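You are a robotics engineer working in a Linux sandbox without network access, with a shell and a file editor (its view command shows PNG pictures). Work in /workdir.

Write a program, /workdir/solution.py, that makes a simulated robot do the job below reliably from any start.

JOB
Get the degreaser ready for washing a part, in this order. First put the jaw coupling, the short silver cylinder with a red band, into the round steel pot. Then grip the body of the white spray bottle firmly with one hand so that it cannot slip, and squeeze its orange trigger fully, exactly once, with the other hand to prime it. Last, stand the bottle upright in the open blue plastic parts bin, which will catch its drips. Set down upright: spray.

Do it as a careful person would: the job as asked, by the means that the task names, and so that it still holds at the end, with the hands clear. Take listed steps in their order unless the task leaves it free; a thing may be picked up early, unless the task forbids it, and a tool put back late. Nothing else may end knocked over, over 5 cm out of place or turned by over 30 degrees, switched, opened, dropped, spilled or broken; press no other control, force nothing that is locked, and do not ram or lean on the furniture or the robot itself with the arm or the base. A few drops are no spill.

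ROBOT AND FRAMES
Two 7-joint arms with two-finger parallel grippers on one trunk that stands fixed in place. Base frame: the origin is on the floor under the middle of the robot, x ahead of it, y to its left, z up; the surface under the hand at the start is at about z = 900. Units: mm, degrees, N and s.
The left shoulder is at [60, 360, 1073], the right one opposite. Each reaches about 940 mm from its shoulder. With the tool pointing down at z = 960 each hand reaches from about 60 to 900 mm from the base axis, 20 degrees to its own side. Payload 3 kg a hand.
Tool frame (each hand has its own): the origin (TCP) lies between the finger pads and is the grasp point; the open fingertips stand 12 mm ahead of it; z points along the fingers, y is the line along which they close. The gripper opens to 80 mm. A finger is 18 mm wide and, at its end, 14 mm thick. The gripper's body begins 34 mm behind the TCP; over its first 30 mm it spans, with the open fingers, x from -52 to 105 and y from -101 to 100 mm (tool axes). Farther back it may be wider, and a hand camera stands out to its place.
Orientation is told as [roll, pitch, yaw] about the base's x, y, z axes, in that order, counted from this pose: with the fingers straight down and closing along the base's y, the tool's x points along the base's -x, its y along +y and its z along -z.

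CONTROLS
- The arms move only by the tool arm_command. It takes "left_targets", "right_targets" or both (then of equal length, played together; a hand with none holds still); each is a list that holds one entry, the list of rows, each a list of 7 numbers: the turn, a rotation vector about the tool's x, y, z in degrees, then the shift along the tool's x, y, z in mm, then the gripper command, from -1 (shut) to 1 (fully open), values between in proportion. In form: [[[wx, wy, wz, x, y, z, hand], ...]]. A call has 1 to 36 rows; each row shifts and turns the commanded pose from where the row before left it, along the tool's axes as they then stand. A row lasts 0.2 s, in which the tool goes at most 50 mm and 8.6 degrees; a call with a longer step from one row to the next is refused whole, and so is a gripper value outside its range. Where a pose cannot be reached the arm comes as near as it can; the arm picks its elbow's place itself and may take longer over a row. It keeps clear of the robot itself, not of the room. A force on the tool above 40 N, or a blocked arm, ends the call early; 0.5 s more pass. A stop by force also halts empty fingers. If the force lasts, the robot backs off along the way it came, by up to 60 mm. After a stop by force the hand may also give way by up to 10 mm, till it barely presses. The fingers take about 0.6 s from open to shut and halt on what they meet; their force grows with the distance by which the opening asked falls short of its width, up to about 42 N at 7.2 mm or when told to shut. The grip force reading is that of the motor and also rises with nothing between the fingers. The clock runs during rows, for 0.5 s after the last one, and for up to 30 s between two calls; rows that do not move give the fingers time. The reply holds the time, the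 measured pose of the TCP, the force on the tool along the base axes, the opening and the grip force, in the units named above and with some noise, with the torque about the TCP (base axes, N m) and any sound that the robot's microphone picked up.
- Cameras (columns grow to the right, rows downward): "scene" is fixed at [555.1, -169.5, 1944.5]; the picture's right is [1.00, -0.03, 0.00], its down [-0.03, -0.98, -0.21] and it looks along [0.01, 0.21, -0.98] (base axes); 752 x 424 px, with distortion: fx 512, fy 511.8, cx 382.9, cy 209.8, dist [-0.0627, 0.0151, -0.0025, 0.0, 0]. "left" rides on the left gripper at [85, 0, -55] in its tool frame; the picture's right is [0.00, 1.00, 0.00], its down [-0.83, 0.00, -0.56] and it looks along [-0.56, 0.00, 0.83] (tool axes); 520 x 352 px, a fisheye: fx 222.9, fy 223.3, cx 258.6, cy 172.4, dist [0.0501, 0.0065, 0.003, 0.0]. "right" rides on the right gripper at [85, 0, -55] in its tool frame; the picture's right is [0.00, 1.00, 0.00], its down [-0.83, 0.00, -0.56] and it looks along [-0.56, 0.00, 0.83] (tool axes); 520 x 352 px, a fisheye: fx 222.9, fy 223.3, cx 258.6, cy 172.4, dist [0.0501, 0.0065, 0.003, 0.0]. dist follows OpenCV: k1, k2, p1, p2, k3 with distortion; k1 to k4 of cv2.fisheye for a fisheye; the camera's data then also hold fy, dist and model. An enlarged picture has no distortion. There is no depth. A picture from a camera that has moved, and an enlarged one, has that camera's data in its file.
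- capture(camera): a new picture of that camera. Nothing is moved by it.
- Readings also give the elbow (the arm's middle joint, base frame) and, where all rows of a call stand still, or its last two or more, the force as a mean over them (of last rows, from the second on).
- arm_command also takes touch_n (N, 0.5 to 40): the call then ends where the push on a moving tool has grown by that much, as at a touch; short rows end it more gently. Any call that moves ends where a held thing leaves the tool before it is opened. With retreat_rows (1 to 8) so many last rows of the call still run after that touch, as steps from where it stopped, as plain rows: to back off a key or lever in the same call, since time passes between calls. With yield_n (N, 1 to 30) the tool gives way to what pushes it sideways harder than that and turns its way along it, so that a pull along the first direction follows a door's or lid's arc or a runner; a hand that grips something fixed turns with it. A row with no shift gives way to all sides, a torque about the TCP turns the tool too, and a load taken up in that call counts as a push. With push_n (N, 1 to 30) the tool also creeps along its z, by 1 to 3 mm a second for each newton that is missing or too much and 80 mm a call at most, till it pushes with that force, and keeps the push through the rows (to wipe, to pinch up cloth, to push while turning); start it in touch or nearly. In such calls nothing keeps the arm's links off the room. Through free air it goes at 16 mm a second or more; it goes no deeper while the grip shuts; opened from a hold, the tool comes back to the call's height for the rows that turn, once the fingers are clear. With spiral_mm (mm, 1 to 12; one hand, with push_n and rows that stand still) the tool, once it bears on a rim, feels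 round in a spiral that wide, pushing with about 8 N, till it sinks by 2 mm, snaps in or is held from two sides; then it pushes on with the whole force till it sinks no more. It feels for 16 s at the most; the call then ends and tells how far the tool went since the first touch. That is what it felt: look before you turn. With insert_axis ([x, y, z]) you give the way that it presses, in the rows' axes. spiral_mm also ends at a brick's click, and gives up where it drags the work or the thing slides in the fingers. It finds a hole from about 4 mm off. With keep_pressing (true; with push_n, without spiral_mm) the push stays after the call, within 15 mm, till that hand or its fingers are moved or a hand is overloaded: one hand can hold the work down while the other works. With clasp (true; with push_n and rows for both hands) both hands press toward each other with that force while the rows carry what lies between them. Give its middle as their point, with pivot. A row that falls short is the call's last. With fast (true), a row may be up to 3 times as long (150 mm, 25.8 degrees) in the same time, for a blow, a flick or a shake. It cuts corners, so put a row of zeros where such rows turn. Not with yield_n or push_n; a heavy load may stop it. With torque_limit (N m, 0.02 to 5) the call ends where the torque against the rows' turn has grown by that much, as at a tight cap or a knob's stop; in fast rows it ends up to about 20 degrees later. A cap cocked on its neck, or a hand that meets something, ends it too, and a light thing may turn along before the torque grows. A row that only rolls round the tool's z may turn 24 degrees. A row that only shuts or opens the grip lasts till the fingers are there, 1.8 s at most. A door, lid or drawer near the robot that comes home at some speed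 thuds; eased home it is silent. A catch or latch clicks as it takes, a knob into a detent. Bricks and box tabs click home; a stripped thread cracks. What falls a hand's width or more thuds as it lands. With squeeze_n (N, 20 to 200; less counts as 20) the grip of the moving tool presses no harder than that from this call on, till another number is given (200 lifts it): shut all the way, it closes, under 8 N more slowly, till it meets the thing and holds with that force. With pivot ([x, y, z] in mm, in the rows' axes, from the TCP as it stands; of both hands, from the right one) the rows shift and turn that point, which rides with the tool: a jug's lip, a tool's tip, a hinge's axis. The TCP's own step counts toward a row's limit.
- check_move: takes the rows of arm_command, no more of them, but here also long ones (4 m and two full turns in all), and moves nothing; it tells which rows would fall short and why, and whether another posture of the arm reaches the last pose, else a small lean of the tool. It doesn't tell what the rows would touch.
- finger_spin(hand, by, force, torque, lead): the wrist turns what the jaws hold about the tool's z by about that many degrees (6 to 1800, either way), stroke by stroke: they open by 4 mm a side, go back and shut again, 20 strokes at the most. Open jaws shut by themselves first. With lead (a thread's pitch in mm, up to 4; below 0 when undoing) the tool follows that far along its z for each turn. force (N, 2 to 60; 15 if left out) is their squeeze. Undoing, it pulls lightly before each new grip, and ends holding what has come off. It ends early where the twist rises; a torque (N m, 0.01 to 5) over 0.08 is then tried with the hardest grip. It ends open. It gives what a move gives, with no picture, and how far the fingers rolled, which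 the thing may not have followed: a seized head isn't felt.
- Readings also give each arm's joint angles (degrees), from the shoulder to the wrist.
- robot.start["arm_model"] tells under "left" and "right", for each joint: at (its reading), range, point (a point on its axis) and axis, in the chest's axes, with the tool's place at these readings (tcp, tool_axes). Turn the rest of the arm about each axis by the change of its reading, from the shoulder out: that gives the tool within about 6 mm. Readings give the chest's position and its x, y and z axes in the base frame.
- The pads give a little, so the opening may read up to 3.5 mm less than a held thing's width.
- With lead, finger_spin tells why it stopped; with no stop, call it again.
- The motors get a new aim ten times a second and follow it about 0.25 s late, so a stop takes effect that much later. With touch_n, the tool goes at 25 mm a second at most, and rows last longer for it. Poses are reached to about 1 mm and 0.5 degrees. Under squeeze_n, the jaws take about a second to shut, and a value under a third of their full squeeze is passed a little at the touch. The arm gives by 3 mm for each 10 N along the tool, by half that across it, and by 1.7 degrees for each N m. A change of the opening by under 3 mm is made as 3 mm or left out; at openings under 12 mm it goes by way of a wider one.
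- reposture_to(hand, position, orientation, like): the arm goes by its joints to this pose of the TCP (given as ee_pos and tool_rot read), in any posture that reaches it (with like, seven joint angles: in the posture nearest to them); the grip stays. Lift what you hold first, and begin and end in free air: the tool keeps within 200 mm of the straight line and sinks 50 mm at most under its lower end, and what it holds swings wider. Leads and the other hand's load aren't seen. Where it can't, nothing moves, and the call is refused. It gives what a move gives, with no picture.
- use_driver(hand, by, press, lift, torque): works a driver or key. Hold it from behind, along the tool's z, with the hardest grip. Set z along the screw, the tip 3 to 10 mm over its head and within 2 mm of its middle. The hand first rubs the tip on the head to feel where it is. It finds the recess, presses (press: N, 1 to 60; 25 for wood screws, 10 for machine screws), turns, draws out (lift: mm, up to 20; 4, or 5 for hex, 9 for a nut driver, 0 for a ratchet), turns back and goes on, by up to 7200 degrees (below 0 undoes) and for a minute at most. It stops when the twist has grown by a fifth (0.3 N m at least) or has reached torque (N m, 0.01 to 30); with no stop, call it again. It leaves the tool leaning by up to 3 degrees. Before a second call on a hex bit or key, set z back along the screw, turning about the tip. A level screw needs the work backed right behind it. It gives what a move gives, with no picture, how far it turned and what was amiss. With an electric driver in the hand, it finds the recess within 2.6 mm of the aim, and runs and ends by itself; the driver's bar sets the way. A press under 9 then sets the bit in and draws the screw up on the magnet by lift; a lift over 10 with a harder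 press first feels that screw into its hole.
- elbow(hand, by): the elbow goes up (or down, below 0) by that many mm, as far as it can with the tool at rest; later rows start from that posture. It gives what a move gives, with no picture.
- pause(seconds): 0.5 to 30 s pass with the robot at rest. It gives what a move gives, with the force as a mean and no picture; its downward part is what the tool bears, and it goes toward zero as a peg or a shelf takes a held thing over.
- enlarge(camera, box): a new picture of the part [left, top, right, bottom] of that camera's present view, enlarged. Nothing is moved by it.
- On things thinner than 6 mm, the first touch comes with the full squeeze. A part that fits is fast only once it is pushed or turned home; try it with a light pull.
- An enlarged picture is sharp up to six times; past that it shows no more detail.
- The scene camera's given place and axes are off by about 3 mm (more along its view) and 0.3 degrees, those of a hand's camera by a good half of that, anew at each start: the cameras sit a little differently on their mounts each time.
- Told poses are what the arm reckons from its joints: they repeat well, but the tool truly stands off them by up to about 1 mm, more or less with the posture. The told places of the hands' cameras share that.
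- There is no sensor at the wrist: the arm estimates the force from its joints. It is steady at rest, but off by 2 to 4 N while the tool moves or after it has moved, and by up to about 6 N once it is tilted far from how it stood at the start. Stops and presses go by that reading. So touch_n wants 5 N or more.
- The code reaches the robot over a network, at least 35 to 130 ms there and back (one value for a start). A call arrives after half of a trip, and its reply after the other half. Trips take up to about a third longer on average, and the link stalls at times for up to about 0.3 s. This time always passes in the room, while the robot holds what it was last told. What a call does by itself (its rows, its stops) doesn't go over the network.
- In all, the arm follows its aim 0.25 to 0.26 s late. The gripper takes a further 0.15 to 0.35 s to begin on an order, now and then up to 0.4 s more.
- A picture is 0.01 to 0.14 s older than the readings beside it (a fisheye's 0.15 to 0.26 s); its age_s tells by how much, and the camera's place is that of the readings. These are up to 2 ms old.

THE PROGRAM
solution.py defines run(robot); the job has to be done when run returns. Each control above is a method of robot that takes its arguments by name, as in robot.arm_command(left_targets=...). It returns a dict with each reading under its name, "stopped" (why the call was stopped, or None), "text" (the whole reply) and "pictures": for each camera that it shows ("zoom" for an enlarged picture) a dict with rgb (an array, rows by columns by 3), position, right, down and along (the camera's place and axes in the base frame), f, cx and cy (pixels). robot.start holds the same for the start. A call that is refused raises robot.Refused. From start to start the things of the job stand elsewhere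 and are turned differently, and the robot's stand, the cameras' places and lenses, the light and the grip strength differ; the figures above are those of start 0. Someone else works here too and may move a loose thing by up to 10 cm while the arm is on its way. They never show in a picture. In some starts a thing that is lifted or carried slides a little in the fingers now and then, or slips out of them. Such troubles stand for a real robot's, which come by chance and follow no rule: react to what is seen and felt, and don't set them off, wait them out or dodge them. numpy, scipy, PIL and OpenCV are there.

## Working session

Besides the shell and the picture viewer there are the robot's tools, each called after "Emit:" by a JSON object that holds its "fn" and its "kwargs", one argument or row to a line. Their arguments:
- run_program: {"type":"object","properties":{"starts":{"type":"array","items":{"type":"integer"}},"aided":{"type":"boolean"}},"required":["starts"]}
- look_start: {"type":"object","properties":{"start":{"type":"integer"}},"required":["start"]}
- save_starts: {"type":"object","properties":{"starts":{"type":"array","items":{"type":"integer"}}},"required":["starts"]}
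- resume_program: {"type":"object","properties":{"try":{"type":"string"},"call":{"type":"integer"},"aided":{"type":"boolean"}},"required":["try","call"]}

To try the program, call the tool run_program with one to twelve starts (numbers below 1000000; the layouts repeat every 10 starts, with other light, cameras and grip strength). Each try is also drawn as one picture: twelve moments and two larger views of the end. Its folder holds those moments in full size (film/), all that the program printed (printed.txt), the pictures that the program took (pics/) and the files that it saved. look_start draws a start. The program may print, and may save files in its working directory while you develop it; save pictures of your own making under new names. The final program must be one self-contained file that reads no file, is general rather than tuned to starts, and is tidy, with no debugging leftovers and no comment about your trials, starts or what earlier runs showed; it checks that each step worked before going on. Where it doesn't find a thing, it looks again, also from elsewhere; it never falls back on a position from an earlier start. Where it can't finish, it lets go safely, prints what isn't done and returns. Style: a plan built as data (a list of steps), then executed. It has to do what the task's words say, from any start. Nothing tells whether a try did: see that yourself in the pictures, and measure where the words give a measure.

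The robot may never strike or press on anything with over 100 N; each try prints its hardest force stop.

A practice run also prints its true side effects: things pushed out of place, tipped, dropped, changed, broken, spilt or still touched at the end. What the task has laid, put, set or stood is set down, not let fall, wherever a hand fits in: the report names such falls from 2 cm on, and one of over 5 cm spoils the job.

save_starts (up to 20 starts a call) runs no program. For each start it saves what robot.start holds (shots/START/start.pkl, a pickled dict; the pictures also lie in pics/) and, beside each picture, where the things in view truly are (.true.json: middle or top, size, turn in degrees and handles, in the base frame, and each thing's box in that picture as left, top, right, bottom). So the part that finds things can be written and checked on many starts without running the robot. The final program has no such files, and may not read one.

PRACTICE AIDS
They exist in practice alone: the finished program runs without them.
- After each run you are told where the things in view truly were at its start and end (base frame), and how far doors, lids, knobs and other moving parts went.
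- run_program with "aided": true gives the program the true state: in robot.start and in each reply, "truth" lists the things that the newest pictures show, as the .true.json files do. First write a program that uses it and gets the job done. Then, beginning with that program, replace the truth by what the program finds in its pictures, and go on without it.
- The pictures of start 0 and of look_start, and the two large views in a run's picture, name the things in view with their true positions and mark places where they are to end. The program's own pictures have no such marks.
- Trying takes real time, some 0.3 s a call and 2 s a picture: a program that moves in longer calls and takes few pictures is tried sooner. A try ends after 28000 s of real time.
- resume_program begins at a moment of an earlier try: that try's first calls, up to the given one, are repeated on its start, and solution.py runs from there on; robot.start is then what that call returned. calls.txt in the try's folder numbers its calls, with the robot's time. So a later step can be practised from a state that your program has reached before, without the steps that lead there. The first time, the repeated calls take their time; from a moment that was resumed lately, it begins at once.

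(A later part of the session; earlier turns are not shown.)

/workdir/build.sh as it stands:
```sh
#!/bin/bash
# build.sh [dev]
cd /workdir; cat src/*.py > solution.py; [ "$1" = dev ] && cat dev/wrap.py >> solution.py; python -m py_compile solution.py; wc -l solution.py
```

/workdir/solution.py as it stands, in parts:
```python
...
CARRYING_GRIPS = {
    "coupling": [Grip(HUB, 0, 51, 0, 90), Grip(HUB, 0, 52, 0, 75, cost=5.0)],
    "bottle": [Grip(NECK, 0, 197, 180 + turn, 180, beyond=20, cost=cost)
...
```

```bash
cd /workdir; cat dev/wrap.py; echo ------; cat dev/slips.py; echo -----; sed -n 1,75p src/20_arm.py
```

```text
# ======== development logging only ========
import time as _time, pickle as _pickle, builtins as _b, traceback as _tb
_log=open('log.txt','w',buffering=1); _T={}; _now=[0.0]; _n=[0]
def L(*a): _b.print(f'[{_n[0]:3d} {_now[0]:5.0f}]',*a,file=_log)
def print(*a): L('PRINT',*a); _b.print(*a)
_NAMES={'jaw coupling':'coupling','oil pot':'pot','degreaser spray':'bottle','blue parts bin':'bin'}
def _truth(r):
    for t in r.get('truth') or []:
        n=_NAMES.get(t['name'])
        if t['name']=='degreaser spray trigger': _T['trigger']=t['now']
        if not n: continue
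        c=t.get('centre',t.get('top')); z=t['foot_top_z'][0] if 'foot_top_z' in t else 900.
        p=np.array([c[0],c[1],z,t['yaw']],float)
        if n=='bottle': p[3]=(p[3]+360)%360-180; p[:2]-=3.0*unit(p[3])[:2]
        if n=='bin': p[3]=wrap(p[3]-90)
        _C[n]=np.array(c,float); _T[n]=p; _T[n+'_tilt']=t.get('tilt',0)
def _err(n,p):
    if n not in _T: return ''
    e=p-_T[n]; e[3]=wrap(e[3]) if n in('bottle','bin') else 0
    return f'err {np.round(e,1).tolist()} tilt {_T[n+"_tilt"]}'
class _Robot:
    def __init__(s,r): s._r=r; s.start=r.start; s.Refused=r.Refused; s.pics=[]; _truth(r.start)
    def __getattr__(s,k):
        def f(**kw):
            _n[0]+=1; r=getattr(s._r,k)(**kw); _now[0]=r.get('time_s',_now[0]); _truth(r)
            if r.get('stopped') and 'as much as was asked' not in r['stopped']: L('STOP',r['stopped'])
            for line in r['text'].splitlines():
                if line.startswith('heard') or 'leant' in line: L(line)
            if r.get('pictures'): s.pics.append((_n[0],k,kw,r['pictures'],dict(_T)))
            return r
        return f
def _patch(cls,name,after):
    f=getattr(cls,name)
    def g(self,*a,**k):
        t=_time.process_time(); r=f(self,*a,**k); after(self,r,_time.process_time()-t,*a,**k); return r
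    setattr(cls,name,g)
_patch(Job,'survey',lambda s,r,t: [L('survey',n,np.round(p).tolist(),_err(n,p)) for n,p in s.bench.things.items()]+[L('  cpu',round(t,1),'joints',[np.round(np.degrees(h.joints)).tolist() for h in s.hands])])
_patch(Job,'sight',lambda s,r,t,h,n,*a: L('track',h.name,n,r is not None,np.round(s.bench.things[n] if r is None else r).tolist(),_err(n,s.bench.things[n] if r is None else r),'tcp z',h.pose[2]))
_patch(Job,'look_for_changes',lambda s,r,t,*ns: L('changes',r,[(n,_err(n,s.bench.things[n])) for n in ns]))
_patch(Hand,'shut',lambda s,r,t: L('shut',s.name,r,s.squeeze))
_patch(Hand,'feel',lambda s,r,t,goal,force: L('feel',s.name,'left',round(r,1),'z',s.pose[2],'w',s.width,s.reading[s.name+'_force']))
class _Free:
    def cases(s,c): return s
    def gap(s,b,table=True): return np.full(len(b),999.)
_mv=Hand.move
def _move(self,goal,step=FAST):
    far=np.linalg.norm(goal-self.pose)>60
    if far: j,c=self.arm.trace(self.joints,self.pose,[(goal,_Free(),None)]); 
    try: _mv(self,goal,step)
    finally:
        if far: L('move',self.name,np.round(goal).tolist(),'off',round(float(np.linalg.norm(goal-self.pose)),1),'dq',np.round(np.degrees(abs(self.joints-j[0]).max())),'w',self.width)
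Hand.move=_move
def _G(g): return f'{g.hand.name} {g.grip.part.name.split()[-1]} turn {g.grip.turn} tilt {g.grip.tilt} over {g.overhead:.0f}'
def _say(a):
    _cur[0]=a
    if isinstance(a,Carry): return f'CARRY {a.thing} {_G(a.grasp)} {np.round(a.source).tolist()} -> {np.round(a.target).tolist()} {a.container}'
    return f'PRIME {_G(a.hold)} | {_G(a.squeeze)}'
_cur=[None]; _C={}; _last=[None]
_snd=Hand._send
def _send(self,rows,**o):
    r=_snd(self,rows,**o); a=_cur[0]
    if isinstance(a,Carry) and a.grasp.hand is self and a.thing in _C and self.grip_order==-1:
        rel=(_C[a.thing]-self.pose[:3])@np.array([unit(self.pose[3]),unit(self.pose[3]+90),[0,0,1]]).T
        now=np.array([*rel,_T[a.thing+'_tilt']])
        if _last[0] is None or abs(now-_last[0]).max()>1.9: L('  inhand',np.round(now).tolist(),'z',self.pose[2],'w',self.width); _last[0]=now
    return r
Hand._send=_send
for _k,_f in list(SKILLS.items()):
    SKILLS[_k]=lambda job,a,_f=_f:(L(_say(a)),_f(job,a))
_run=run
def run(robot):
    r=_Robot(robot)
    try: _run(r)
    except Exception: L(_tb.format_exc()); raise
    finally:
        for p in r.pics:
            for pic in p[3].values(): pic['rgb']=cv2.imencode('.png',pic['rgb'])[1]
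        _pickle.dump(r.pics,open('pics.pkl','wb'))
------
import sys,re,glob
for f in sorted(sum((glob.glob(f'runs/{p}*/log.txt') for p in sys.argv[1:]),[])):
    out=[];cur=None
    for l in open(f):
        t=l[12:].strip()
        if t.startswith('CARRY'):
            w=t.split(); cur=dict(n=f'{w[3][:4]}{w[5]}/{w[7]}>{w[-1][:3]}',first=None,last=None,ev='',w=0); out.append(cur)
        elif t.startswith('PRIME'): cur=None; out.append(dict(n='PRIME',first=None,ev=''))
        elif cur is None: continue
        elif t.startswith('inhand'):
            v=eval(re.search(r'\[.*?\]',t)[0]); z=float(re.search(r'z ([\d.]+)',t)[1]); w=float(t.split()[-1])
            if cur['first'] is None: cur['first']=v; cur['z0']=z
            if w>12 and 'OUT' not in cur['ev']: cur['last']=v
            elif 'OUT' in cur['ev'] and '@' not in cur['ev']: cur['ev']+=f'@{z-cur["z0"]:.0f} t{v[3]:.0f}'
        elif t.startswith('shut'): cur['w']=t.split()[2]
        elif 'left the tool' in t and t.startswith('STOP'): cur['ev']+='OUT'
    s=[]
    for c in out:
        if c['n']=='PRIME': s.append('P')
        elif c['first'] is not None:
            d=c['first'][2]-c['last'][2] if c['last'] else 0
            s.append(f"{c['n']}[w{c['w']}{f' slid{d:.0f}' if d>2 else ''} {c['ev']}]".replace(' ]',']'))
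    print(f.split('/')[1],' '.join(s))
-----
# --------------------------------------------------------------------------------------------
# Foreseeing what a move of an arm does
# --------------------------------------------------------------------------------------------

MIN_GAP = 10.0  # least room that a planned move leaves round the arm
MIN_SLACK = 3.0  # least angle that it leaves before a joint's end
OVERHEAD = 150.0  # a plain way to a pose comes down on it from this high
CLUTTER_HEIGHT = 45.0  # allowed for whatever else lies on the bench

# Upright blocks with round corners: (u of the middle, half length, half width, rounding, foot, top)
BLOCKS = {
    "coupling": [(0, 0, 0, COUPLING_RADIUS, 0, COUPLING_HEIGHT)],
    "pot": [(0, 0, 0, POT_RADIUS, 0, POT_HEIGHT)],
    "bin": [(0, BIN_HALF_LENGTH, BIN_HALF_WIDTH, 0, 0, BIN_HEIGHT)],
    "bottle": [(0, 27, 3, 26, 0, 125), (0, 20, 0, 22, 125, 165), (0, 3, 0, 19, 165, 226),
               (9, 49, 12, 0, 226, 270), (39, 9, 7, 0, 200, 226)],
}

# Balls (x, y, z, radius) that cover the hand and the last link, in the tool's axes
HAND_BALLS = np.array(
    [(0, y, z, 24) for y in (-82, -50, -17, 17, 50, 82) for z in (-55, -93)]
    + [(0, side * 47, 2, 12) for side in (-1, 1)] + [(0, side * 58, -20, 13) for side in (-1, 1)]
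    + [(0, side * 68, -130, 30) for side in (-1, 1)]
    + [(-40, 0, -64, 25), (91, 0, -67, 22), (50, 0, -84, 20)]
    + [(0, 0, -135, 46), (0, 0, -175, 48), (0, 0, -215, 52), (0, 0, -255, 48)], float)
# Balls that cover a thing that is carried, in its own frame
LOAD_BALLS = {
    "coupling": np.array([(0, 0, 26, 34)], float),
    "bottle": np.array([(u, 0, z, 33) for u in (-24, 24) for z in (27, 85)]
                       + [(0, 0, 145, 35), (-15, 0, 248, 30), (32, 0, 245, 32)], float),
}


def thing_gap(name, place, points):
    """Distance from points to a thing."""
    offset = points - place[..., :3]
    u = abs((offset * unit(place[..., 3])).sum(-1)[..., None] - [b[0] for b in BLOCKS[name]])
    v = abs((offset * unit(place[..., 3] + 90.0)).sum(-1))[..., None]
    _, length, width, rounding, foot, top = np.array(BLOCKS[name], float).T
    level = np.hypot(np.maximum(u - length, 0), np.maximum(v - width, 0)) - rounding
    upright = np.maximum(foot - offset[..., 2:], offset[..., 2:] - top)
    return np.hypot(np.maximum(level, 0), np.maximum(upright, 0)).min(-1)


def on_tool(balls, tcp, tool):
    """Balls that ride with the tool, in the base frame, for each of its positions and axes."""
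    centres = balls[:, :3] @ tool.transpose(0, 2, 1) + tcp[:, None]
    return np.dstack([centres, np.broadcast_to(balls[:, 3], centres.shape[:2])])


class Bench:
    """What a move has to keep clear of: the bench, the things, the clutter and the other arm."""

    CELL = 5.0

    def __init__(self, things, room, arm_balls=None):
        self.things, self.room, self.arm_balls = things, room, arm_balls

    @classmethod
    def mapped(cls, things, views):
        """Clutter is assumed wherever no view shows bare wood and no known thing stands."""
        grid = plane_grid(BENCH_X, BENCH_Y, TABLE_Z, cls.CELL)
        bare = np.max([view.tones(grid)["wood"] for view in views], 0) > 0.5
        for name, place in things.items():
            bare |= thing_gap(name, place, grid) < 22.0
        clutter = cv2.morphologyEx((~bare).astype(np.uint8), cv2.MORPH_OPEN, np.ones((2, 2)))
        return cls(things, cls.CELL * cv2.distanceTransform(1 - clutter, cv2.DIST_L2, 5))

    def without(self, *names):
        return Bench({n: p for n, p in self.things.items() if n not in names},
                     self.room, self.arm_balls)

    def with_thing(self, name, place):
        return Bench({**self.things, name: place}, self.room, self.arm_balls)
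```

```bash
cd /workdir; ls runs/*/log.txt | wc -l; python3 dev/slips.py 0 2>/dev/null | grep -E "OUT|slid" | cut -c1-260 | tail -50
```

```text
117
011_start13 coup0/90>pot[w37.8] head180/54>Non[w24.1] head0/42>Non[w24.1 OUT@34 t1] P P P P P
011_start16 coup0/90>pot[w37.8 slid4] P neck-70/18>bin[w30.4]
011_start6 coup0/90>pot[w37.9 OUT@107 t0] coup0/75>pot[w53.1 OUT@49 t0] coup0/90>pot[w37.9] P neck-70/18>bin[w30.0 slid7]
011_start7 neck48/9>Non[w29.9] coup0/90>pot[w37.9 slid4] P neck-81/20>bin[w30.2]
013_start13 coup0/90>pot[w37.8 slid5] head180/54>Non[w24.1] P neck-81/20>bin[w30.5]
013_start22 coup0/75>pot[w52.0 OUT@110 t0] coup0/90>pot[w38.0 OUT@74 t0] coup0/90>pot[w38.0 slid5] P
013_start23 coup0/90>pot[w38.0 OUT@113 t0] coup0/90>pot[w38.0] head180/54>Non[w24.0] P neck-81/20>bin[w30.4 slid7]
013_start26 coup0/75>pot[w37.7 slid9] P P neck-70/18>bin[w30.3]
013_start28 coup0/90>Non[w53.0] coup0/75>pot[w37.9 OUT@61 t0] coup0/75>pot[w37.9] P neck-81/20>bin[w30.6]
016_start22 coup0/75>pot[w51.8 OUT@111 t0] neck-70/18>Non[w30.1 OUT@33 t102]
016_start26 coup0/90>pot[w37.7 OUT@111 t0] coup0/90>pot[w37.7 slid7 OUT@60 t0] neck-81/20>Non[w30.3 slid22 OUT@32 t94]
016_start33 coup0/90>pot[w38.0 slid4] head180/54>Non[w23.9] P neck-81/20>bin[w30.4]
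016_start34 coup0/90>pot[w37.8 slid4] neck-48/9>Non[w30.1] P head180/54>Non[w23.9 OUT@31 t0] head180/54>Non[w23.9 OUT@32 t0] head180/54>Non[w23.9] P head0/42>bin[w23.9 OUT@120 t29]
016_start35 coup0/90>pot[w38.5 OUT@111 t0] coup0/90>pot[w38.2 slid11] coup0/90>pot[w38.5 slid5] P head0/42>bin[w24.1]
016_start37 neck48/9>Non[w30.2 slid10] coup0/90>pot[w37.9 OUT@82 t0] coup0/75>pot[w37.9] P neck-81/20>Non[w30.0 slid25] P P
016_start38 coup0/90>pot[w52.8 OUT@110 t0] coup0/90>pot[w37.8 OUT@57 t0] coup0/75>pot[w37.8 slid6] P head0/42>bin[w24.1]
016_start39 coup0/75>pot[w37.9] neck48/9>Non[w30.3] P neck-81/20>bin[w30.2 OUT@120 t81]
024_start29 neck90/180>Non[w15.6] neck270/180>Non[w18.0] neck90/180>Non[w15.2] neck270/180>Non[w17.6] neck270/180>Non[w15.8 OUT@0 t2]
026_start22 coup0/75>pot[w38.0 OUT@111 t0] coup0/90>pot[w38.0 OUT@76 t0] coup0/90>pot[w38.0 OUT@53 t0] coup0/75>pot[w38.0] P neck153/180>bin[w15.6]
026_start34 coup0/90>pot[w37.8 OUT@96 t0] coup0/90>pot[w37.8] neck153/180>Non[w15.8] P neck268/180>bin[w15.2]
026_start39 coup0/75>pot[w37.9 OUT@105 t0] coup0/75>pot[w37.9 slid4] neck153/180>Non[w15.8] P
026_start53 coup0/90>pot[w37.9 OUT@58 t0] coup0/90>pot[w37.9 OUT@112 t0] coup0/90>pot[w37.9 OUT@103 t0] coup0/75>pot[w37.9 slid4] neck92/180>Non[w14.5] neck207/180>Non[w16.3] P
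026_start57 neck153/180>Non[w16.4] coup0/90>pot[w38.2 slid8] P neck180/180>bin[w17.5]
026_start59 coup0/75>pot[w38.0 OUT@48 t0] coup0/75>pot[w38.0] neck268/180>Non[w15.9] P neck207/180>bin[w16.6]
027_start26 coup0/90>pot[w37.7 OUT@58 t0] coup0/75>pot[w37.7 OUT@47 t0] coup0/75>pot[w51.1 OUT@-0 t0] coup0/90>pot[w37.7] neck92/180>Non[w15.2] P neck120/180>bin[w15.2]
027_start54 coup0/90>pot[w38.5] neck153/180>Non[w16.7] P neck268/180>bin[w25.1 slid3]
027_start63 coup0/90>pot[w38.4 OUT@47 t0] coup0/90>pot[w38.1] neck92/180>Non[w15.7] neck207/180>Non[w16.2] P
027_start65 coup0/90>pot[w37.8 OUT@111 t0] coup0/90>pot[w51.3 OUT@0 t0] coup0/90>pot[w37.8 OUT@0 t0] coup0/75>pot[w37.8 OUT@111 t0] coup0/75>pot[w37.8 slid6] P neck153/180>Non[w16.0]
028_start78 coup0/90>pot[w37.8 OUT@44 t0] coup0/75>pot[w37.8] P neck153/180>Non[w16.0]
```

```bash
cd /workdir; cp -r src src_v5; ./build.sh dev; sed -i 's/"coupling": \[Grip(HUB, 0, 51, 0, 90), Grip(HUB, 0, 52, 0, 75, cost=5.0)\]/"coupling": [Grip(HUB, 0, 43, 0, 90), Grip(HUB, 0, 45, 0, 75, cost=5.0)]/' solution.py; echo 'del PLAN[1:]' >> solution.py; grep -n '"coupling": \[Grip' solution.py
```

```text
1609 solution.py
899:    "coupling": [Grip(HUB, 0, 43, 0, 90), Grip(HUB, 0, 45, 0, 75, cost=5.0)],
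```

Emit:
{"fn": "run_program", "kwargs": {
  "starts": [22,26,53,65,141,142,134,107],
  "aided": true
}}

```text
start 22: the program ran to its end; ended at 93 s after 55 calls; force stops 0; side effects: none; picture: runs/050_start22/film.png
truly, at the start (base frame, mm): jaw coupling middle [705.0, -166.0, 928.0], turned -61.0 degrees; oil pot middle [559.0, 322.0, 940.0], turned 90.0 degrees; degreaser spray middle [818.0, -140.0, 1035.0], turned -99.0 degrees; degreaser spray trigger middle [824.0, -103.0, 1125.0], turned to -0.0 degrees (shut 0.0, open 20.0); blue parts bin top [702.0, 117.0, 904.0], turned -20.0 degrees; housing blank middle [350.0, 150.0, 915.0], turned -86.0 degrees; housing blank middle [350.0, 270.0, 915.0], turned -93.0 degrees; belt pulley middle [600.0, -321.0, 915.0], turned -93.0 degrees; blue parts bin middle [702.0, 117.0, 945.0], turned -20.0 degrees; housing blank middle [350.0, 30.0, 915.0], turned -79.0 degrees; sponge middle [370.0, -170.0, 916.0]; bow shackle middle [470.0, -456.0, 910.0], turned -86.0 degrees; hand file middle [750.0, -450.0, 911.0], turned -93.0 degrees; bow shackle middle [350.0, -456.0, 910.0], turned -93.0 degrees
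truly, at the end (base frame, mm): jaw coupling middle [557.0, 321.0, 934.0], turned 0.0 degrees; oil pot middle [558.0, 322.0, 940.0], turned 90.0 degrees; degreaser spray middle [818.0, -140.0, 1035.0], turned -99.0 degrees; degreaser spray trigger middle [824.0, -103.0, 1125.0], turned to -0.0 degrees (shut 0.0, open 20.0); blue parts bin top [702.0, 117.0, 904.0], turned -20.0 degrees; bow shackle middle [350.0, -456.0, 910.0], turned -93.0 degrees; housing blank middle [350.0, 270.0, 915.0], turned -93.0 degrees; bow shackle middle [470.0, -456.0, 910.0], turned -86.0 degrees
truly, parts that move: degreaser spray trigger turns from 0 (shut) to 20 (open) degrees: -0 at the start, -0 to -0 on the way, -0 at the end
Done: put the jaw coupling into the pot

start 26: the program ran to its end; ended at 117 s after 70 calls; force stops 0; side effects: none; picture: runs/050_start26/film.png
truly, at the start (base frame, mm): jaw coupling middle [773.0, -247.0, 928.0], turned -154.0 degrees; oil pot middle [523.0, -22.0, 940.0], turned 19.0 degrees; degreaser spray middle [722.0, 122.0, 1035.0], turned -177.0 degrees; degreaser spray trigger middle [758.0, 124.0, 1125.0], turned to -0.0 degrees (shut 0.0, open 20.0); blue parts bin top [502.0, 312.0, 904.0], turned -168.0 degrees; blue parts bin middle [502.0, 312.0, 945.0], turned -168.0 degrees; housing blank middle [350.0, 220.0, 915.0], turned -93.0 degrees; belt pulley middle [600.0, -261.0, 915.0], turned -93.0 degrees; housing blank middle [350.0, 100.0, 915.0], turned -86.0 degrees; sponge middle [370.0, -220.0, 916.0]; housing blank middle [350.0, -20.0, 915.0], turned -79.0 degrees
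truly, at the end (base frame, mm): jaw coupling middle [525.0, -24.0, 934.0], turned -135.0 degrees; oil pot middle [524.0, -23.0, 940.0], turned 19.0 degrees; degreaser spray middle [722.0, 122.0, 1035.0], turned -177.0 degrees; degreaser spray trigger middle [758.0, 124.0, 1125.0], turned to -0.0 degrees (shut 0.0, open 20.0); blue parts bin top [502.0, 312.0, 904.0], turned -168.0 degrees; bow shackle middle [350.0, -506.0, 910.0], turned -93.0 degrees; bow shackle middle [470.0, -506.0, 910.0], turned -86.0 degrees; housing blank middle [350.0, 220.0, 915.0], turned -93.0 degrees; sponge middle [370.0, -220.0, 916.0]; blue parts bin middle [502.0, 312.0, 945.0], turned -168.0 degrees
truly, parts that move: degreaser spray trigger turns from 0 (shut) to 20 (open) degrees: -0 at the start, -0 to -0 on the way, -0 at the end
Setback: the coupling is no longer where it was
Done: put the jaw coupling into the pot

start 53: the program ran to its end; ended at 151 s after 87 calls; force stops 0; side effects: none; picture: runs/050_start53/film.png
truly, at the start (base frame, mm): jaw coupling middle [756.0, -225.0, 928.0], turned -11.0 degrees; oil pot middle [569.0, 132.0, 940.0], turned -155.0 degrees; degreaser spray middle [799.0, 96.0, 1035.0], turned -8.0 degrees; degreaser spray trigger middle [762.0, 101.0, 1125.0], turned to -0.0 degrees (shut 0.0, open 20.0); blue parts bin top [908.0, 296.0, 904.0], turned 2.0 degrees; housing blank middle [400.0, 220.0, 915.0], turned -93.0 degrees; housing blank middle [400.0, -20.0, 915.0], turned -79.0 degrees; sponge middle [420.0, -220.0, 916.0]; housing blank middle [400.0, 100.0, 915.0], turned -86.0 degrees; belt pulley middle [650.0, -234.0, 915.0], turned -93.0 degrees
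truly, at the end (base frame, mm): jaw coupling middle [569.0, 132.0, 934.0], turned -34.0 degrees; oil pot middle [569.0, 132.0, 940.0], turned -155.0 degrees; degreaser spray middle [799.0, 96.0, 1035.0], turned -8.0 degrees; degreaser spray trigger middle [762.0, 101.0, 1125.0], turned to -0.0 degrees (shut 0.0, open 20.0); blue parts bin top [908.0, 296.0, 904.0], turned 2.0 degrees; bow shackle middle [400.0, -506.0, 910.0], turned -93.0 degrees; housing blank middle [400.0, 220.0, 915.0], turned -93.0 degrees; bow shackle middle [520.0, -506.0, 910.0], turned -86.0 degrees; sponge middle [420.0, -220.0, 916.0]
truly, parts that move: degreaser spray trigger turns from 0 (shut) to 20 (open) degrees: -0 at the start, -0 to -0 on the way, -0 at the end; main bench screw drawer slides from 0 (shut) to 400 (open) mm: 0 at the start, 0 to 0 on the way, 0 at the end
Setback: the right hand was stopped in row 3 (right hand): the held thing left the tool; the commanded pose is now the measured one
Done: put the jaw coupling into the pot

start 65: the program ran to its end; ended at 77 s after 48 calls; force stops 0; side effects: none; picture: runs/050_start65/film.png
truly, at the start (base frame, mm): jaw coupling middle [633.0, -123.0, 928.0], turned -78.0 degrees; oil pot middle [642.0, 31.0, 940.0], turned 53.0 degrees; degreaser spray middle [758.0, -119.0, 1035.0], turned -178.0 degrees; degreaser spray trigger middle [795.0, -118.0, 1125.0], turned to -0.0 degrees (shut 0.0, open 20.0); blue parts bin top [812.0, 240.0, 904.0], turned -160.0 degrees; sponge middle [420.0, -220.0, 916.0]; belt pulley middle [650.0, -406.0, 915.0], turned -93.0 degrees; housing blank middle [400.0, 220.0, 915.0], turned -93.0 degrees; blue parts bin middle [812.0, 240.0, 945.0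], turned -160.0 degrees; housing blank middle [400.0, 100.0, 915.0], turned -86.0 degrees; bow shackle middle [520.0, -506.0, 910.0], turned -86.0 degrees; bow shackle middle [400.0, -506.0, 910.0], turned -93.0 degrees; housing blank middle [400.0, -20.0, 915.0], turned -79.0 degrees; hand file middle [800.0, -500.0, 911.0], turned -93.0 degrees
truly, at the end (base frame, mm): jaw coupling middle [641.0, 30.0, 934.0], turned -63.0 degrees; oil pot middle [643.0, 31.0, 940.0], turned 54.0 degrees; degreaser spray middle [758.0, -119.0, 1035.0], turned -178.0 degrees; degreaser spray trigger middle [795.0, -118.0, 1125.0], turned to -0.0 degrees (shut 0.0, open 20.0); blue parts bin top [812.0, 240.0, 904.0], turned -160.0 degrees; bow shackle middle [400.0, -506.0, 910.0], turned -93.0 degrees; housing blank middle [400.0, 220.0, 915.0], turned -93.0 degrees; bow shackle middle [520.0, -506.0, 910.0], turned -86.0 degrees; sponge middle [420.0, -220.0, 916.0]
truly, parts that move: degreaser spray trigger turns from 0 (shut) to 20 (open) degrees: -0 at the start, -0 to -0 on the way, -0 at the end; main bench screw drawer slides from 0 (shut) to 400 (open) mm: 0 at the start, 0 to 0 on the way, 0 at the end
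Done: put the jaw coupling into the pot

start 141: the program ran to its end; ended at 188 s after 118 calls; force stops 0; side effects: none; picture: runs/050_start141/film.png
truly, at the start (base frame, mm): jaw coupling middle [690.0, -462.0, 928.0], turned 85.0 degrees; oil pot middle [616.0, -112.0, 940.0], turned -19.0 degrees; degreaser spray middle [796.0, -220.0, 1035.0], turned 179.0 degrees; degreaser spray trigger middle [833.0, -221.0, 1125.0], turned to -0.0 degrees (shut 0.0, open 20.0); blue parts bin top [626.0, 244.0, 904.0], turned 126.0 degrees; blue parts bin middle [626.0, 244.0, 945.0], turned 126.0 degrees; sponge middle [370.0, -270.0, 916.0]; belt pulley middle [600.0, -456.0, 915.0], turned -93.0 degrees; housing blank middle [350.0, 170.0, 915.0], turned -93.0 degrees; bow shackle middle [470.0, -556.0, 910.0], turned -86.0 degrees
truly, at the end (base frame, mm): jaw coupling middle [618.0, -108.0, 934.0], turned 75.0 degrees; oil pot middle [617.0, -113.0, 940.0], turned -19.0 degrees; degreaser spray middle [796.0, -220.0, 1035.0], turned 179.0 degrees; degreaser spray trigger middle [833.0, -221.0, 1125.0], turned to -0.0 degrees (shut 0.0, open 20.0); blue parts bin top [626.0, 244.0, 904.0], turned 126.0 degrees; bow shackle middle [350.0, -556.0, 910.0], turned -93.0 degrees; sponge middle [370.0, -270.0, 916.0]; bow shackle middle [470.0, -556.0, 910.0], turned -86.0 degrees
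truly, parts that move: degreaser spray trigger turns from 0 (shut) to 20 (open) degrees: -0 at the start, -0 to -0 on the way, -0 at the end
Setback: the right hand was stopped in row 7 (right hand): the held thing left the tool; the commanded pose is now the measured one
Setback: the right hand was stopped in row 7 (right hand): the held thing left the tool; the commanded pose is now the measured one
Done: put the jaw coupling into the pot

start 142: the program ran to its end; ended at 88 s after 51 calls; force stops 0; side effects: none; picture: runs/050_start142/film.png
truly, at the start (base frame, mm): jaw coupling middle [705.0, -166.0, 928.0], turned -61.0 degrees; oil pot middle [559.0, 322.0, 940.0], turned 90.0 degrees; degreaser spray middle [818.0, -140.0, 1035.0], turned -99.0 degrees; degreaser spray trigger middle [824.0, -103.0, 1125.0], turned to -0.0 degrees (shut 0.0, open 20.0); blue parts bin top [702.0, 117.0, 904.0], turned -20.0 degrees; belt pulley middle [600.0, -321.0, 915.0], turned -93.0 degrees; blue parts bin middle [702.0, 117.0, 945.0], turned -20.0 degrees; hand file middle [750.0, -450.0, 911.0], turned -93.0 degrees; housing blank middle [350.0, 270.0, 915.0], turned -93.0 degrees; bow shackle middle [470.0, -456.0, 910.0], turned -86.0 degrees; sponge middle [370.0, -170.0, 916.0]; housing blank middle [350.0, 150.0, 915.0], turned -86.0 degrees
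truly, at the end (base frame, mm): jaw coupling middle [565.0, 321.0, 934.0], turned 0.0 degrees; oil pot middle [559.0, 322.0, 940.0], turned 90.0 degrees; degreaser spray middle [818.0, -140.0, 1035.0], turned -99.0 degrees; degreaser spray trigger middle [824.0, -103.0, 1125.0], turned to -0.0 degrees (shut 0.0, open 20.0); blue parts bin top [702.0, 117.0, 904.0], turned -20.0 degrees; bow shackle middle [350.0, -456.0, 910.0], turned -93.0 degrees; housing blank middle [350.0, 270.0, 915.0], turned -93.0 degrees; bow shackle middle [470.0, -456.0, 910.0], turned -86.0 degrees
truly, parts that move: degreaser spray trigger turns from 0 (shut) to 20 (open) degrees: -0 at the start, -0 to -0 on the way, -0 at the end
Done: put the jaw coupling into the pot

start 134: the program ran to its end; ended at 159 s after 103 calls; force stops 0; side effects: none; picture: runs/050_start134/film.png
truly, at the start (base frame, mm): jaw coupling middle [713.0, -268.0, 928.0], turned -34.0 degrees; oil pot middle [631.0, -39.0, 940.0], turned -26.0 degrees; degreaser spray middle [792.0, -142.0, 1035.0], turned -75.0 degrees; degreaser spray trigger middle [783.0, -106.0, 1125.0], turned to -0.0 degrees (shut 0.0, open 20.0); blue parts bin top [849.0, 167.0, 904.0], turned 77.0 degrees; belt pulley middle [600.0, -399.0, 915.0], turned -93.0 degrees; housing blank middle [350.0, 100.0, 915.0], turned -86.0 degrees; housing blank middle [350.0, -20.0, 915.0], turned -79.0 degrees; housing blank middle [350.0, 220.0, 915.0], turned -93.0 degrees; hand file middle [750.0, -500.0, 911.0], turned -93.0 degrees; bow shackle middle [470.0, -506.0, 910.0], turned -86.0 degrees; sponge middle [370.0, -220.0, 916.0]; bow shackle middle [350.0, -506.0, 910.0], turned -93.0 degrees
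truly, at the end (base frame, mm): jaw coupling middle [626.0, -40.0, 934.0], turned -46.0 degrees; oil pot middle [630.0, -40.0, 940.0], turned -26.0 degrees; degreaser spray middle [792.0, -142.0, 1035.0], turned -75.0 degrees; degreaser spray trigger middle [783.0, -106.0, 1125.0], turned to -0.0 degrees (shut 0.0, open 20.0); blue parts bin top [849.0, 167.0, 904.0], turned 77.0 degrees; bow shackle middle [350.0, -506.0, 910.0], turned -93.0 degrees; bow shackle middle [470.0, -506.0, 910.0], turned -86.0 degrees; housing blank middle [350.0, 220.0, 915.0], turned -93.0 degrees; sponge middle [370.0, -220.0, 916.0]
truly, parts that move: degreaser spray trigger turns from 0 (shut) to 20 (open) degrees: -0 at the start, -0 to -0 on the way, -0 at the end
Setback: the coupling is no longer where it was
Setback: the right hand was stopped in row 9 (right hand): the held thing left the tool; the commanded pose is now the measured one
Done: put the jaw coupling into the pot

start 107: the program ran to its end; ended at 264 s after 153 calls; force stops 1, the hardest at 40 N; side effects: none; picture: runs/050_start107/film.png
truly, at the start (base frame, mm): jaw coupling middle [749.0, -318.0, 928.0], turned -164.0 degrees; oil pot middle [695.0, -194.0, 940.0], turned -6.0 degrees; degreaser spray middle [574.0, -213.0, 1035.0], turned 121.0 degrees; degreaser spray trigger middle [593.0, -245.0, 1125.0], turned to -0.0 degrees (shut 0.0, open 20.0); blue parts bin top [718.0, 249.0, 904.0], turned 144.0 degrees; bow shackle middle [520.0, -506.0, 910.0], turned -86.0 degrees; bow shackle middle [400.0, -506.0, 910.0], turned -93.0 degrees; belt pulley middle [650.0, -472.0, 915.0], turned -93.0 degrees; housing blank middle [400.0, 100.0, 915.0], turned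 -86.0 degrees; housing blank middle [400.0, -20.0, 915.0], turned -79.0 degrees; sponge middle [420.0, -220.0, 916.0]; blue parts bin middle [718.0, 249.0, 945.0], turned 144.0 degrees; housing blank middle [400.0, 220.0, 915.0], turned -93.0 degrees; sanding block middle [620.0, -700.0, 915.0], turned 0.0 degrees; hand file middle [800.0, -500.0, 911.0], turned -93.0 degrees
truly, at the end (base frame, mm): jaw coupling middle [694.0, -194.0, 934.0], turned -165.0 degrees; oil pot middle [695.0, -195.0, 940.0], turned -5.0 degrees; degreaser spray middle [527.0, 68.0, 1035.0], turned 86.0 degrees; degreaser spray trigger middle [524.0, 32.0, 1125.0], turned to -0.0 degrees (shut 0.0, open 20.0); blue parts bin top [718.0, 249.0, 904.0], turned 144.0 degrees; bow shackle middle [400.0, -506.0, 910.0], turned -93.0 degrees; housing blank middle [400.0, 220.0, 915.0], turned -93.0 degrees; bow shackle middle [520.0, -506.0, 910.0], turned -86.0 degrees; sponge middle [420.0, -220.0, 916.0]
truly, parts that move: degreaser spray trigger turns from 0 (shut) to 20 (open) degrees: -0 at the start, -0 to -0 on the way, -0 at the end; main bench screw drawer slides from 0 (shut) to 400 (open) mm: 0 at the start, 0 to 0 on the way, 0 at the end
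Setback: the coupling is no longer where it was
Setback: the right hand was stopped in row 3 (right hand): the force on the tool passed its limit at 40 N (the readings are from after the stop); the commanded pose is now the measured one
Done: put the jaw coupling into the pot
```

```bash
cd /workdir; ./build.sh; python3 dev/slips.py 050; for s in 53 141 134; do echo == $s; grep -E "CARRY|inhand|shut|STOP|feel|heard" runs/050_start$s/log.txt | cut -c1-150; done; echo == 107; grep -vE "survey (bin|bottle)|cpu" runs/050_start107/log.txt | cut -c1-170 | tail -60
```

```text
1529 solution.py
050_start107 neck153/180>Non[w16.0] coup0/90>pot[w49.9] coup0/75>pot[w37.8]
050_start134 coup0/90>pot[w38.1 OUT@84 t0] coup0/75>pot[w38.1]
050_start141 coup0/90>pot[w38.2 OUT@111 t0] coup0/90>pot[w38.2 OUT@60 t0] coup0/75>pot[w38.2]
050_start142 coup0/75>pot[w38.2]
050_start22 coup0/75>pot[w38.0]
050_start26 coup0/90>pot[w38.1]
050_start53 coup0/90>pot[w50.0 OUT]
050_start65 coup0/90>pot[w52.4]
== 53
[ 13    11] CARRY coupling right coupling turn 0 tilt 90 over 150 [751.0, -226.0, 900.0, 15.0] -> [565.0, 131.0, 906.0, 60.0] pot
[ 21    35] feel right left 0.6 z 946.1 w 80.1 [0.7, -2.2, 2.1]
[ 24    38]   inhand [0.0, 0.0, -18.0, 0.0] z 945.8 w 50.7
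[ 24    38] shut right 50.7 35.7
[ 28    49] shut right 50.7 35.9
[ 32    62] shut right 50.0 35.9
[ 33    63] STOP stopped in row 3 (right hand): the held thing left the tool; the commanded pose is now the measured one
[ 49    81] CARRY coupling right coupling turn 0 tilt 90 over 150 [752.0, -225.0, 900.0, 15.0] -> [565.0, 131.0, 906.0, 60.0] pot
[ 57   104] feel right left 0.5 z 946.2 w 80.1 [1.1, 0.4, 1.6]
[ 60   108] shut right 38.1 36.1
[ 70   129] feel right left 1.0 z 969.0 w 38.1 [0.6, 0.3, -3.7]
== 141
[ 13    11] CARRY coupling right coupling turn 0 tilt 90 over 150 [688.0, -463.0, 900.0, 0.0] -> [615.0, -113.0, 906.0, 30.0] pot
[ 21    34] feel right left 1.0 z 945.8 w 80.0 [1.6, -1.6, 2.2]
[ 24    38]   inhand [-1.0, -0.0, -19.0, 0.0] z 946.9 w 38.2
[ 24    38] shut right 38.2 32.3
[ 27    44] STOP stopped in row 7 (right hand): the held thing left the tool; the commanded pose is now the measured one
[ 27    44] heard: thud
[ 27    44]   inhand [-9.0, -16.0, -129.0, 0.0] z 1057.4 w 28.6
[ 45    63] CARRY coupling right coupling turn 0 tilt 90 over 150 [666.0, -409.0, 900.0, 45.0] -> [615.0, -113.0, 906.0, 75.0] pot
[ 54    86] feel right left 0.7 z 946.0 w 79.7 [2.4, -1.7, 1.0]
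[ 57    90]   inhand [0.0, -0.0, -18.0, 0.0] z 945.7 w 53.5
[ 57    90] shut right 53.5 33.6
[ 61   100] shut right 38.2 33.7
[ 62   103] STOP stopped in row 7 (right hand): the held thing left the tool; the commanded pose is now the measured one
[ 62   103]   inhand [-7.0, -5.0, -77.0, 0.0] z 1005.4 w 16.0
[ 79   120] CARRY coupling right coupling turn 0 tilt 75 over 150 [664.0, -419.0, 900.0, 45.0] -> [615.0, -112.0, 906.0, 75.0] pot
[ 88   144] feel right left 1.0 z 946.9 w 79.4 [0.2, -2.6, -0.3]
[ 91   147]   inhand [5.0, -0.0, -20.0, 0.0] z 948.4 w 38.2
[ 91   147] shut right 38.2 34.2
[102   167] feel right left 1.3 z 971.0 w 38.2 [0.5, -2.8, -4.4]
== 134
[ 13    12] CARRY coupling right coupling turn 0 tilt 90 over 150 [710.0, -265.0, 900.0, 15.0] -> [630.0, -37.0, 906.0, 30.0] pot
[ 35    45] CARRY coupling right coupling turn 0 tilt 90 over 150 [661.0, -180.0, 900.0, 45.0] -> [629.0, -37.0, 906.0, 45.0] pot
[ 43    67] feel right left 0.7 z 946.4 w 80.0 [0.2, -1.0, -0.6]
[ 46    71]   inhand [-3.0, -0.0, -18.0, 0.0] z 946.5 w 38.1
[ 46    71] shut right 38.1 29.4
[ 47    74] STOP stopped in row 9 (right hand): the held thing left the tool; the commanded pose is now the measured one
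[ 47    74]   inhand [18.0, 21.0, -103.0, 0.0] z 1030.7 w 0.0
[ 64    93] CARRY coupling right coupling turn 0 tilt 75 over 150 [660.0, -152.0, 900.0, 60.0] -> [629.0, -36.0, 906.0, 45.0] pot
[ 73   116] feel right left 1.0 z 947.2 w 80.0 [-0.1, -1.4, 0.1]
[ 76   119]   inhand [4.0, -0.0, -20.0, 0.0] z 948.5 w 38.1
[ 76   119] shut right 38.1 29.1
[ 87   139] feel right left 0.7 z 970.0 w 38.1 [-1.4, 0.0, -5.5]
== 107
[ 53    95] survey pot [698.0, -197.0, 900.0, 0.0] err [3.1, -3.4, 0.0, 0.0] tilt 0
[ 53    95] CARRY coupling right coupling turn 0 tilt 90 over 150 [747.0, -321.0, 900.0, -30.0] -> [698.0, -197.0, 906.0, -15.0] pot
[ 54   107] move right [747.0, -321.0, 1206.0, -30.0, 90.0] off 1.0 dq 0.0 w 80.0
[ 55   109] move right [747.0, -321.0, 1056.0, -30.0, 90.0] off 1.0 dq 0.0 w 80.0
[ 57   110] track right coupling True [747.0, -319.0, 900.0, 0.0] err [-2.3, -1.1, 0.0, 0.0] tilt 0 tcp z 1055.5
[ 58   113] move right [747.0, -319.0, 991.0, -30.0, 90.0] off 0.5 dq 0.0 w 80.0
[ 60   114] track right coupling False [747.0, -319.0, 900.0, 0.0] err [-30.3, -54.1, 0.0, 0.0] tilt 0 tcp z 991.0
[ 60   114] PRINT Setback: the coupling is no longer where it was
[ 61   116] move right [747.0, -319.0, 1056.0, -30.0, 90.0] off 0.4 dq 0.0 w 80.0
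[ 65   117] changes True [('coupling', 'err [-2.3, -0.9, 0.0, 0.0] tilt 0'), ('pot', 'err [3.1, -3.4, 0.0, 0.0] tilt 0'), ('bottle', 'err [-0.6, -1.4, 0.0, -0.1] tilt 0')
[ 66   122] move right [692.0, -329.0, 1090.0, -27.0, 90.0] off 1.4 dq 0.0 w 80.0
[ 67   124] move right [508.0, -373.0, 1184.0, -15.0, 90.0] off 0.7 dq 0.0 w 80.0
[ 68   126] move right [300.0, -430.0, 1290.0, -0.0, 90.0] off 1.7 dq 0.0 w 80.0
[ 75   127] survey coupling [774.0, -269.0, 900.0, 0.0] err [-2.6, -3.6, 0.0, 0.0] tilt 0
[ 75   127] survey pot [698.0, -196.0, 900.0, 0.0] err [3.1, -1.9, 0.0, 0.0] tilt 0
[ 75   127] CARRY coupling right coupling turn 0 tilt 90 over 0 [774.0, -269.0, 900.0, 105.0] -> [698.0, -196.0, 906.0, 105.0] pot
[ 76   140] move right [774.0, -269.0, 1056.0, 105.0, 90.0] off 0.8 dq 3.0 w 80.0
[ 79   142] track right coupling True [776.0, -267.0, 900.0, 0.0] err [-0.5, -2.0, 0.0, 0.0] tilt 0 tcp z 1056.1
[ 80   144] move right [776.0, -267.0, 991.0, 105.0, 90.0] off 0.8 dq 2.0 w 80.0
[ 82   145] track right coupling True [777.0, -268.0, 900.0, 0.0] err [-0.4, -3.4, 0.0, 0.0] tilt 0 tcp z 991.0
[ 83   149] feel right left 0.8 z 945.9 w 80.0 [0.2, 0.1, -0.5]
[ 85   150] track right coupling True [777.0, -271.0, 900.0, 0.0] err [-0.3, -6.3, 0.0, 0.0] tilt 0 tcp z 946.1
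[ 86   153]   inhand [3.0, -0.0, -17.0, 0.0] z 945.2 w 49.9
[ 86   153] shut right 49.9 40.1
[ 90   161] shut right 49.9 40.1
[ 94   169] shut right 49.9 39.9
[ 98   178] shut right 49.9 39.6
[ 99   179] STOP stopped in row 3 (right hand): the force on the tool passed its limit at 40 N (the readings are from after the stop); the commanded pose is now the measu
[ 99   179]   inhand [4.0, 0.0, -19.0, 0.0] z 947.4 w 37.8
[ 99   179] PRINT Setback: the right hand was stopped in row 3 (right hand): the force on the tool passed its limit at 40 N (the readings are from after the stop); the co
[101   185] move right [777.0, -268.0, 1056.0, 105.0, 90.0] off 1.2 dq 1.0 w 80.0
[105   186] changes False [('coupling', 'err [0.6, -3.4, 0.0, 0.0] tilt 0'), ('pot', 'err [3.1, -1.9, 0.0, 0.0] tilt 0'), ('bottle', 'err [-0.6, -1.1, 0.0, -0.1] tilt 0')
[106   191] move right [717.0, -297.0, 1104.0, 100.0, 90.0] off 0.2 dq 1.0 w 80.0
[107   195] move right [412.0, -376.0, 1255.0, 21.0, 90.0] off 1.0 dq 0.0 w 80.0
[108   197] move right [300.0, -430.0, 1290.0, -0.0, 90.0] off 0.5 dq 0.0 w 80.0
[115   198] survey coupling [775.0, -268.0, 900.0, 0.0] err [-1.2, -3.2, 0.0, 0.0] tilt 0
[115   198] survey pot [698.0, -197.0, 900.0, 0.0] err [3.1, -3.4, 0.0, 0.0] tilt 0
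[115   198] CARRY coupling right coupling turn 0 tilt 75 over 0 [775.0, -268.0, 900.0, 105.0] -> [698.0, -197.0, 906.0, 105.0] pot
[116   210] move right [775.0, -269.0, 1058.0, 105.0, 75.0] off 1.6 dq 3.0 w 80.0
[119   212] track right coupling True [776.0, -267.0, 900.0, 0.0] err [-0.1, -2.1, 0.0, 0.0] tilt 0 tcp z 1058.1
[120   214] move right [776.0, -268.0, 993.0, 105.0, 75.0] off 0.7 dq 2.0 w 80.0
[122   215] track right coupling True [776.0, -269.0, 900.0, 0.0] err [0.5, -4.0, 0.0, 0.0] tilt 0 tcp z 992.9
[123   219] feel right left 0.4 z 948.0 w 80.0 [-0.6, -1.1, -0.4]
[125   220] track right coupling True [777.0, -272.0, 900.0, 0.0] err [1.1, -7.4, 0.0, 0.0] tilt 0 tcp z 948.2
[126   223] shut right 37.8 39.5
[127   226] move right [777.0, -269.0, 1059.0, 105.0, 75.0] off 1.5 dq 1.0 w 37.8
[128   228] move right [702.0, -334.0, 1059.0, 104.0, 75.0] off 0.5 dq 2.0 w 37.8
[130   232] move right [698.0, -198.0, 1059.0, 105.0, 75.0] off 1.1 dq 1.0 w 37.8
[132   234] track right pot True [696.0, -197.0, 900.0, 0.0] err [0.7, -2.8, 0.0, 0.0] tilt 0 tcp z 1059.3
[133   234]   inhand [6.0, 0.0, -21.0, 0.0] z 1053.8 w 37.8
[135   236] track right pot True [695.0, -197.0, 900.0, 0.0] err [0.3, -3.2, 0.0, 0.0] tilt 0 tcp z 1053.9
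[137   243] feel right left 0.3 z 970.2 w 37.8 [0.5, -0.5, -4.3]
[139   248] move right [695.0, -198.0, 1080.0, 105.0, 75.0] off 0.4 dq 1.0 w 42.1
[141   249] track right coupling True [695.0, -196.0, 906.0, 0.0] err [0.8, -1.5, 0.0, 0.0] tilt 0 tcp z 1080.2
[143   250] track right pot True [695.0, -197.0, 900.0, 0.0] err [0.4, -2.1, 0.0, 0.0] tilt 0 tcp z 1080.2
[144   252] move right [607.0, -276.0, 1164.0, 85.0, 82.0] off 1.0 dq 1.0 w 42.1
[145   254] move right [467.0, -344.0, 1209.0, 48.0, 89.0] off 1.5 dq 2.0 w 42.1
[146   257] move right [300.0, -430.0, 1290.0, -0.0, 90.0] off 1.3 dq 1.0 w 42.1
[153   258] survey pot [697.0, -198.0, 900.0, 0.0] err [2.0, -2.6, 0.0, 0.0] tilt 0
[153   258] PRINT Done: put the jaw coupling into the pot
```

```bash
cd /workdir; cat /tmp/ed.py; cat dev/t_rand.py; cat dev/t_base.py; nproc
```

```text
def sub(path,a,b):
    s=open(path).read(); assert s.count(a)==1,(path,a,s.count(a))
    open(path,'w').write(s.replace(a,b))
def between(path,a,b,new):
    s=open(path).read(); assert s.count(a)==1,(path,a,s.count(a)); i=s.index(a); j=s.index(b,i) if b else len(s)
    open(path,'w').write(s[:i]+new+s[j:])
import sys; sys.path.insert(0,'dev')
from t_plan import *
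def posture(job,k):
    for h in job.hands:
        j,_=h.arm.trace(np.radians(PARKED_POSTURES[k]),h.parking+[1,0,0,0,0],[(h.parking,Bench({},job.bench.room*0+999),None)])
        h.reading[h.name+'_joint angles']=np.degrees(j[0])
RAD={'coupling':26,'pot':50,'bottle':55,'bin':115}
def fits(job,n,p):
    return job.bench.without(n).floor_room(p[None,:3])[0]>RAD[n]*(0.8 if n=='bin' else 1)+12
def make(seed):
    rng=np.random.default_rng(seed); job=fake(seed%10); T=job.bench.things
    if seed<1000:
        n=['bottle','bottle','coupling','pot','bin'][seed//10%5]
        for _ in range(100):
            p=T[n]+np.append(unit(rng.uniform(0,360))*rng.uniform(50,100),rng.uniform(-6,6))
            if fits(job,n,p): T[n]=p; break
    else:
        T.clear()
        for n,(x0,x1,y0,y1) in {'bin':(500,910,115,330),'bottle':(570,820,-220,125),'pot':(470,700,-200,325),'coupling':(630,775,-460,135)}.items():
            for _ in range(300):
                p=np.array([rng.uniform(x0,x1),rng.uniform(y0,y1),900,rng.uniform(-180,180)])
                if job.bench.floor_room(p[None,:3])[0]>RAD[n]+35: break
            T[n]=p
    return job
def solve(job):
    steps=list(PLAN); out=[]; k=0; fails=0; posture(job,0)
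    for n in range(12):
        while steps and steps[0].is_done(job): steps.pop(0)
        if not steps: return 'OK',out
        a=steps[0].next_action(job)
        if a is None:
            fails+=1; k=(k+1)%3; out.append('~')
            if fails==3: return 'FAIL',out
            posture(job,k); continue
        fails=0
        if type(a).__name__=='Carry':
            g=a.grasp.grip; job.bench.things[a.thing]=a.target.copy()
            if a.container is None: job.used_spots[a.thing].append(a.target)
            if a.thing=='bottle':
                rng=np.random.default_rng(n); job.bench.things['bottle']+=[*rng.normal(0,2.5,2),0,{153:6,207:-6,284:4,76:-4}.get(g.turn,0)+rng.normal(0,2)]
            out.append(f"{a.grasp.hand.name[0]}{'c' if a.thing=='coupling' else g.turn-180 if g.part is NECK else 'H'}{'>' if a.container else ''}")
            if a.container=='pot': job.potted=True; del job.bench.things['coupling']
        else: job.primed=True; out.append('P')
    return 'LONG',out
if __name__=='__main__':
    for seed in map(int,sys.argv[1:]):
        job=make(seed); d={k[:3]:np.round(v[[0,1,3]]).astype(int).tolist() for k,v in job.bench.things.items()}; t=time.time()
        r,out=solve(job); print(seed,r,' '.join(out),round(time.time()-t),d if r!='OK' else '',flush=True)
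import sys; sys.path.insert(0,'dev')
from t_rand import *
for s in map(int,sys.argv[1:]):
    job=fake(s); t=time.time(); r,out=solve(job); print(s,r,' '.join(out),round(time.time()-t),flush=True)
2
```

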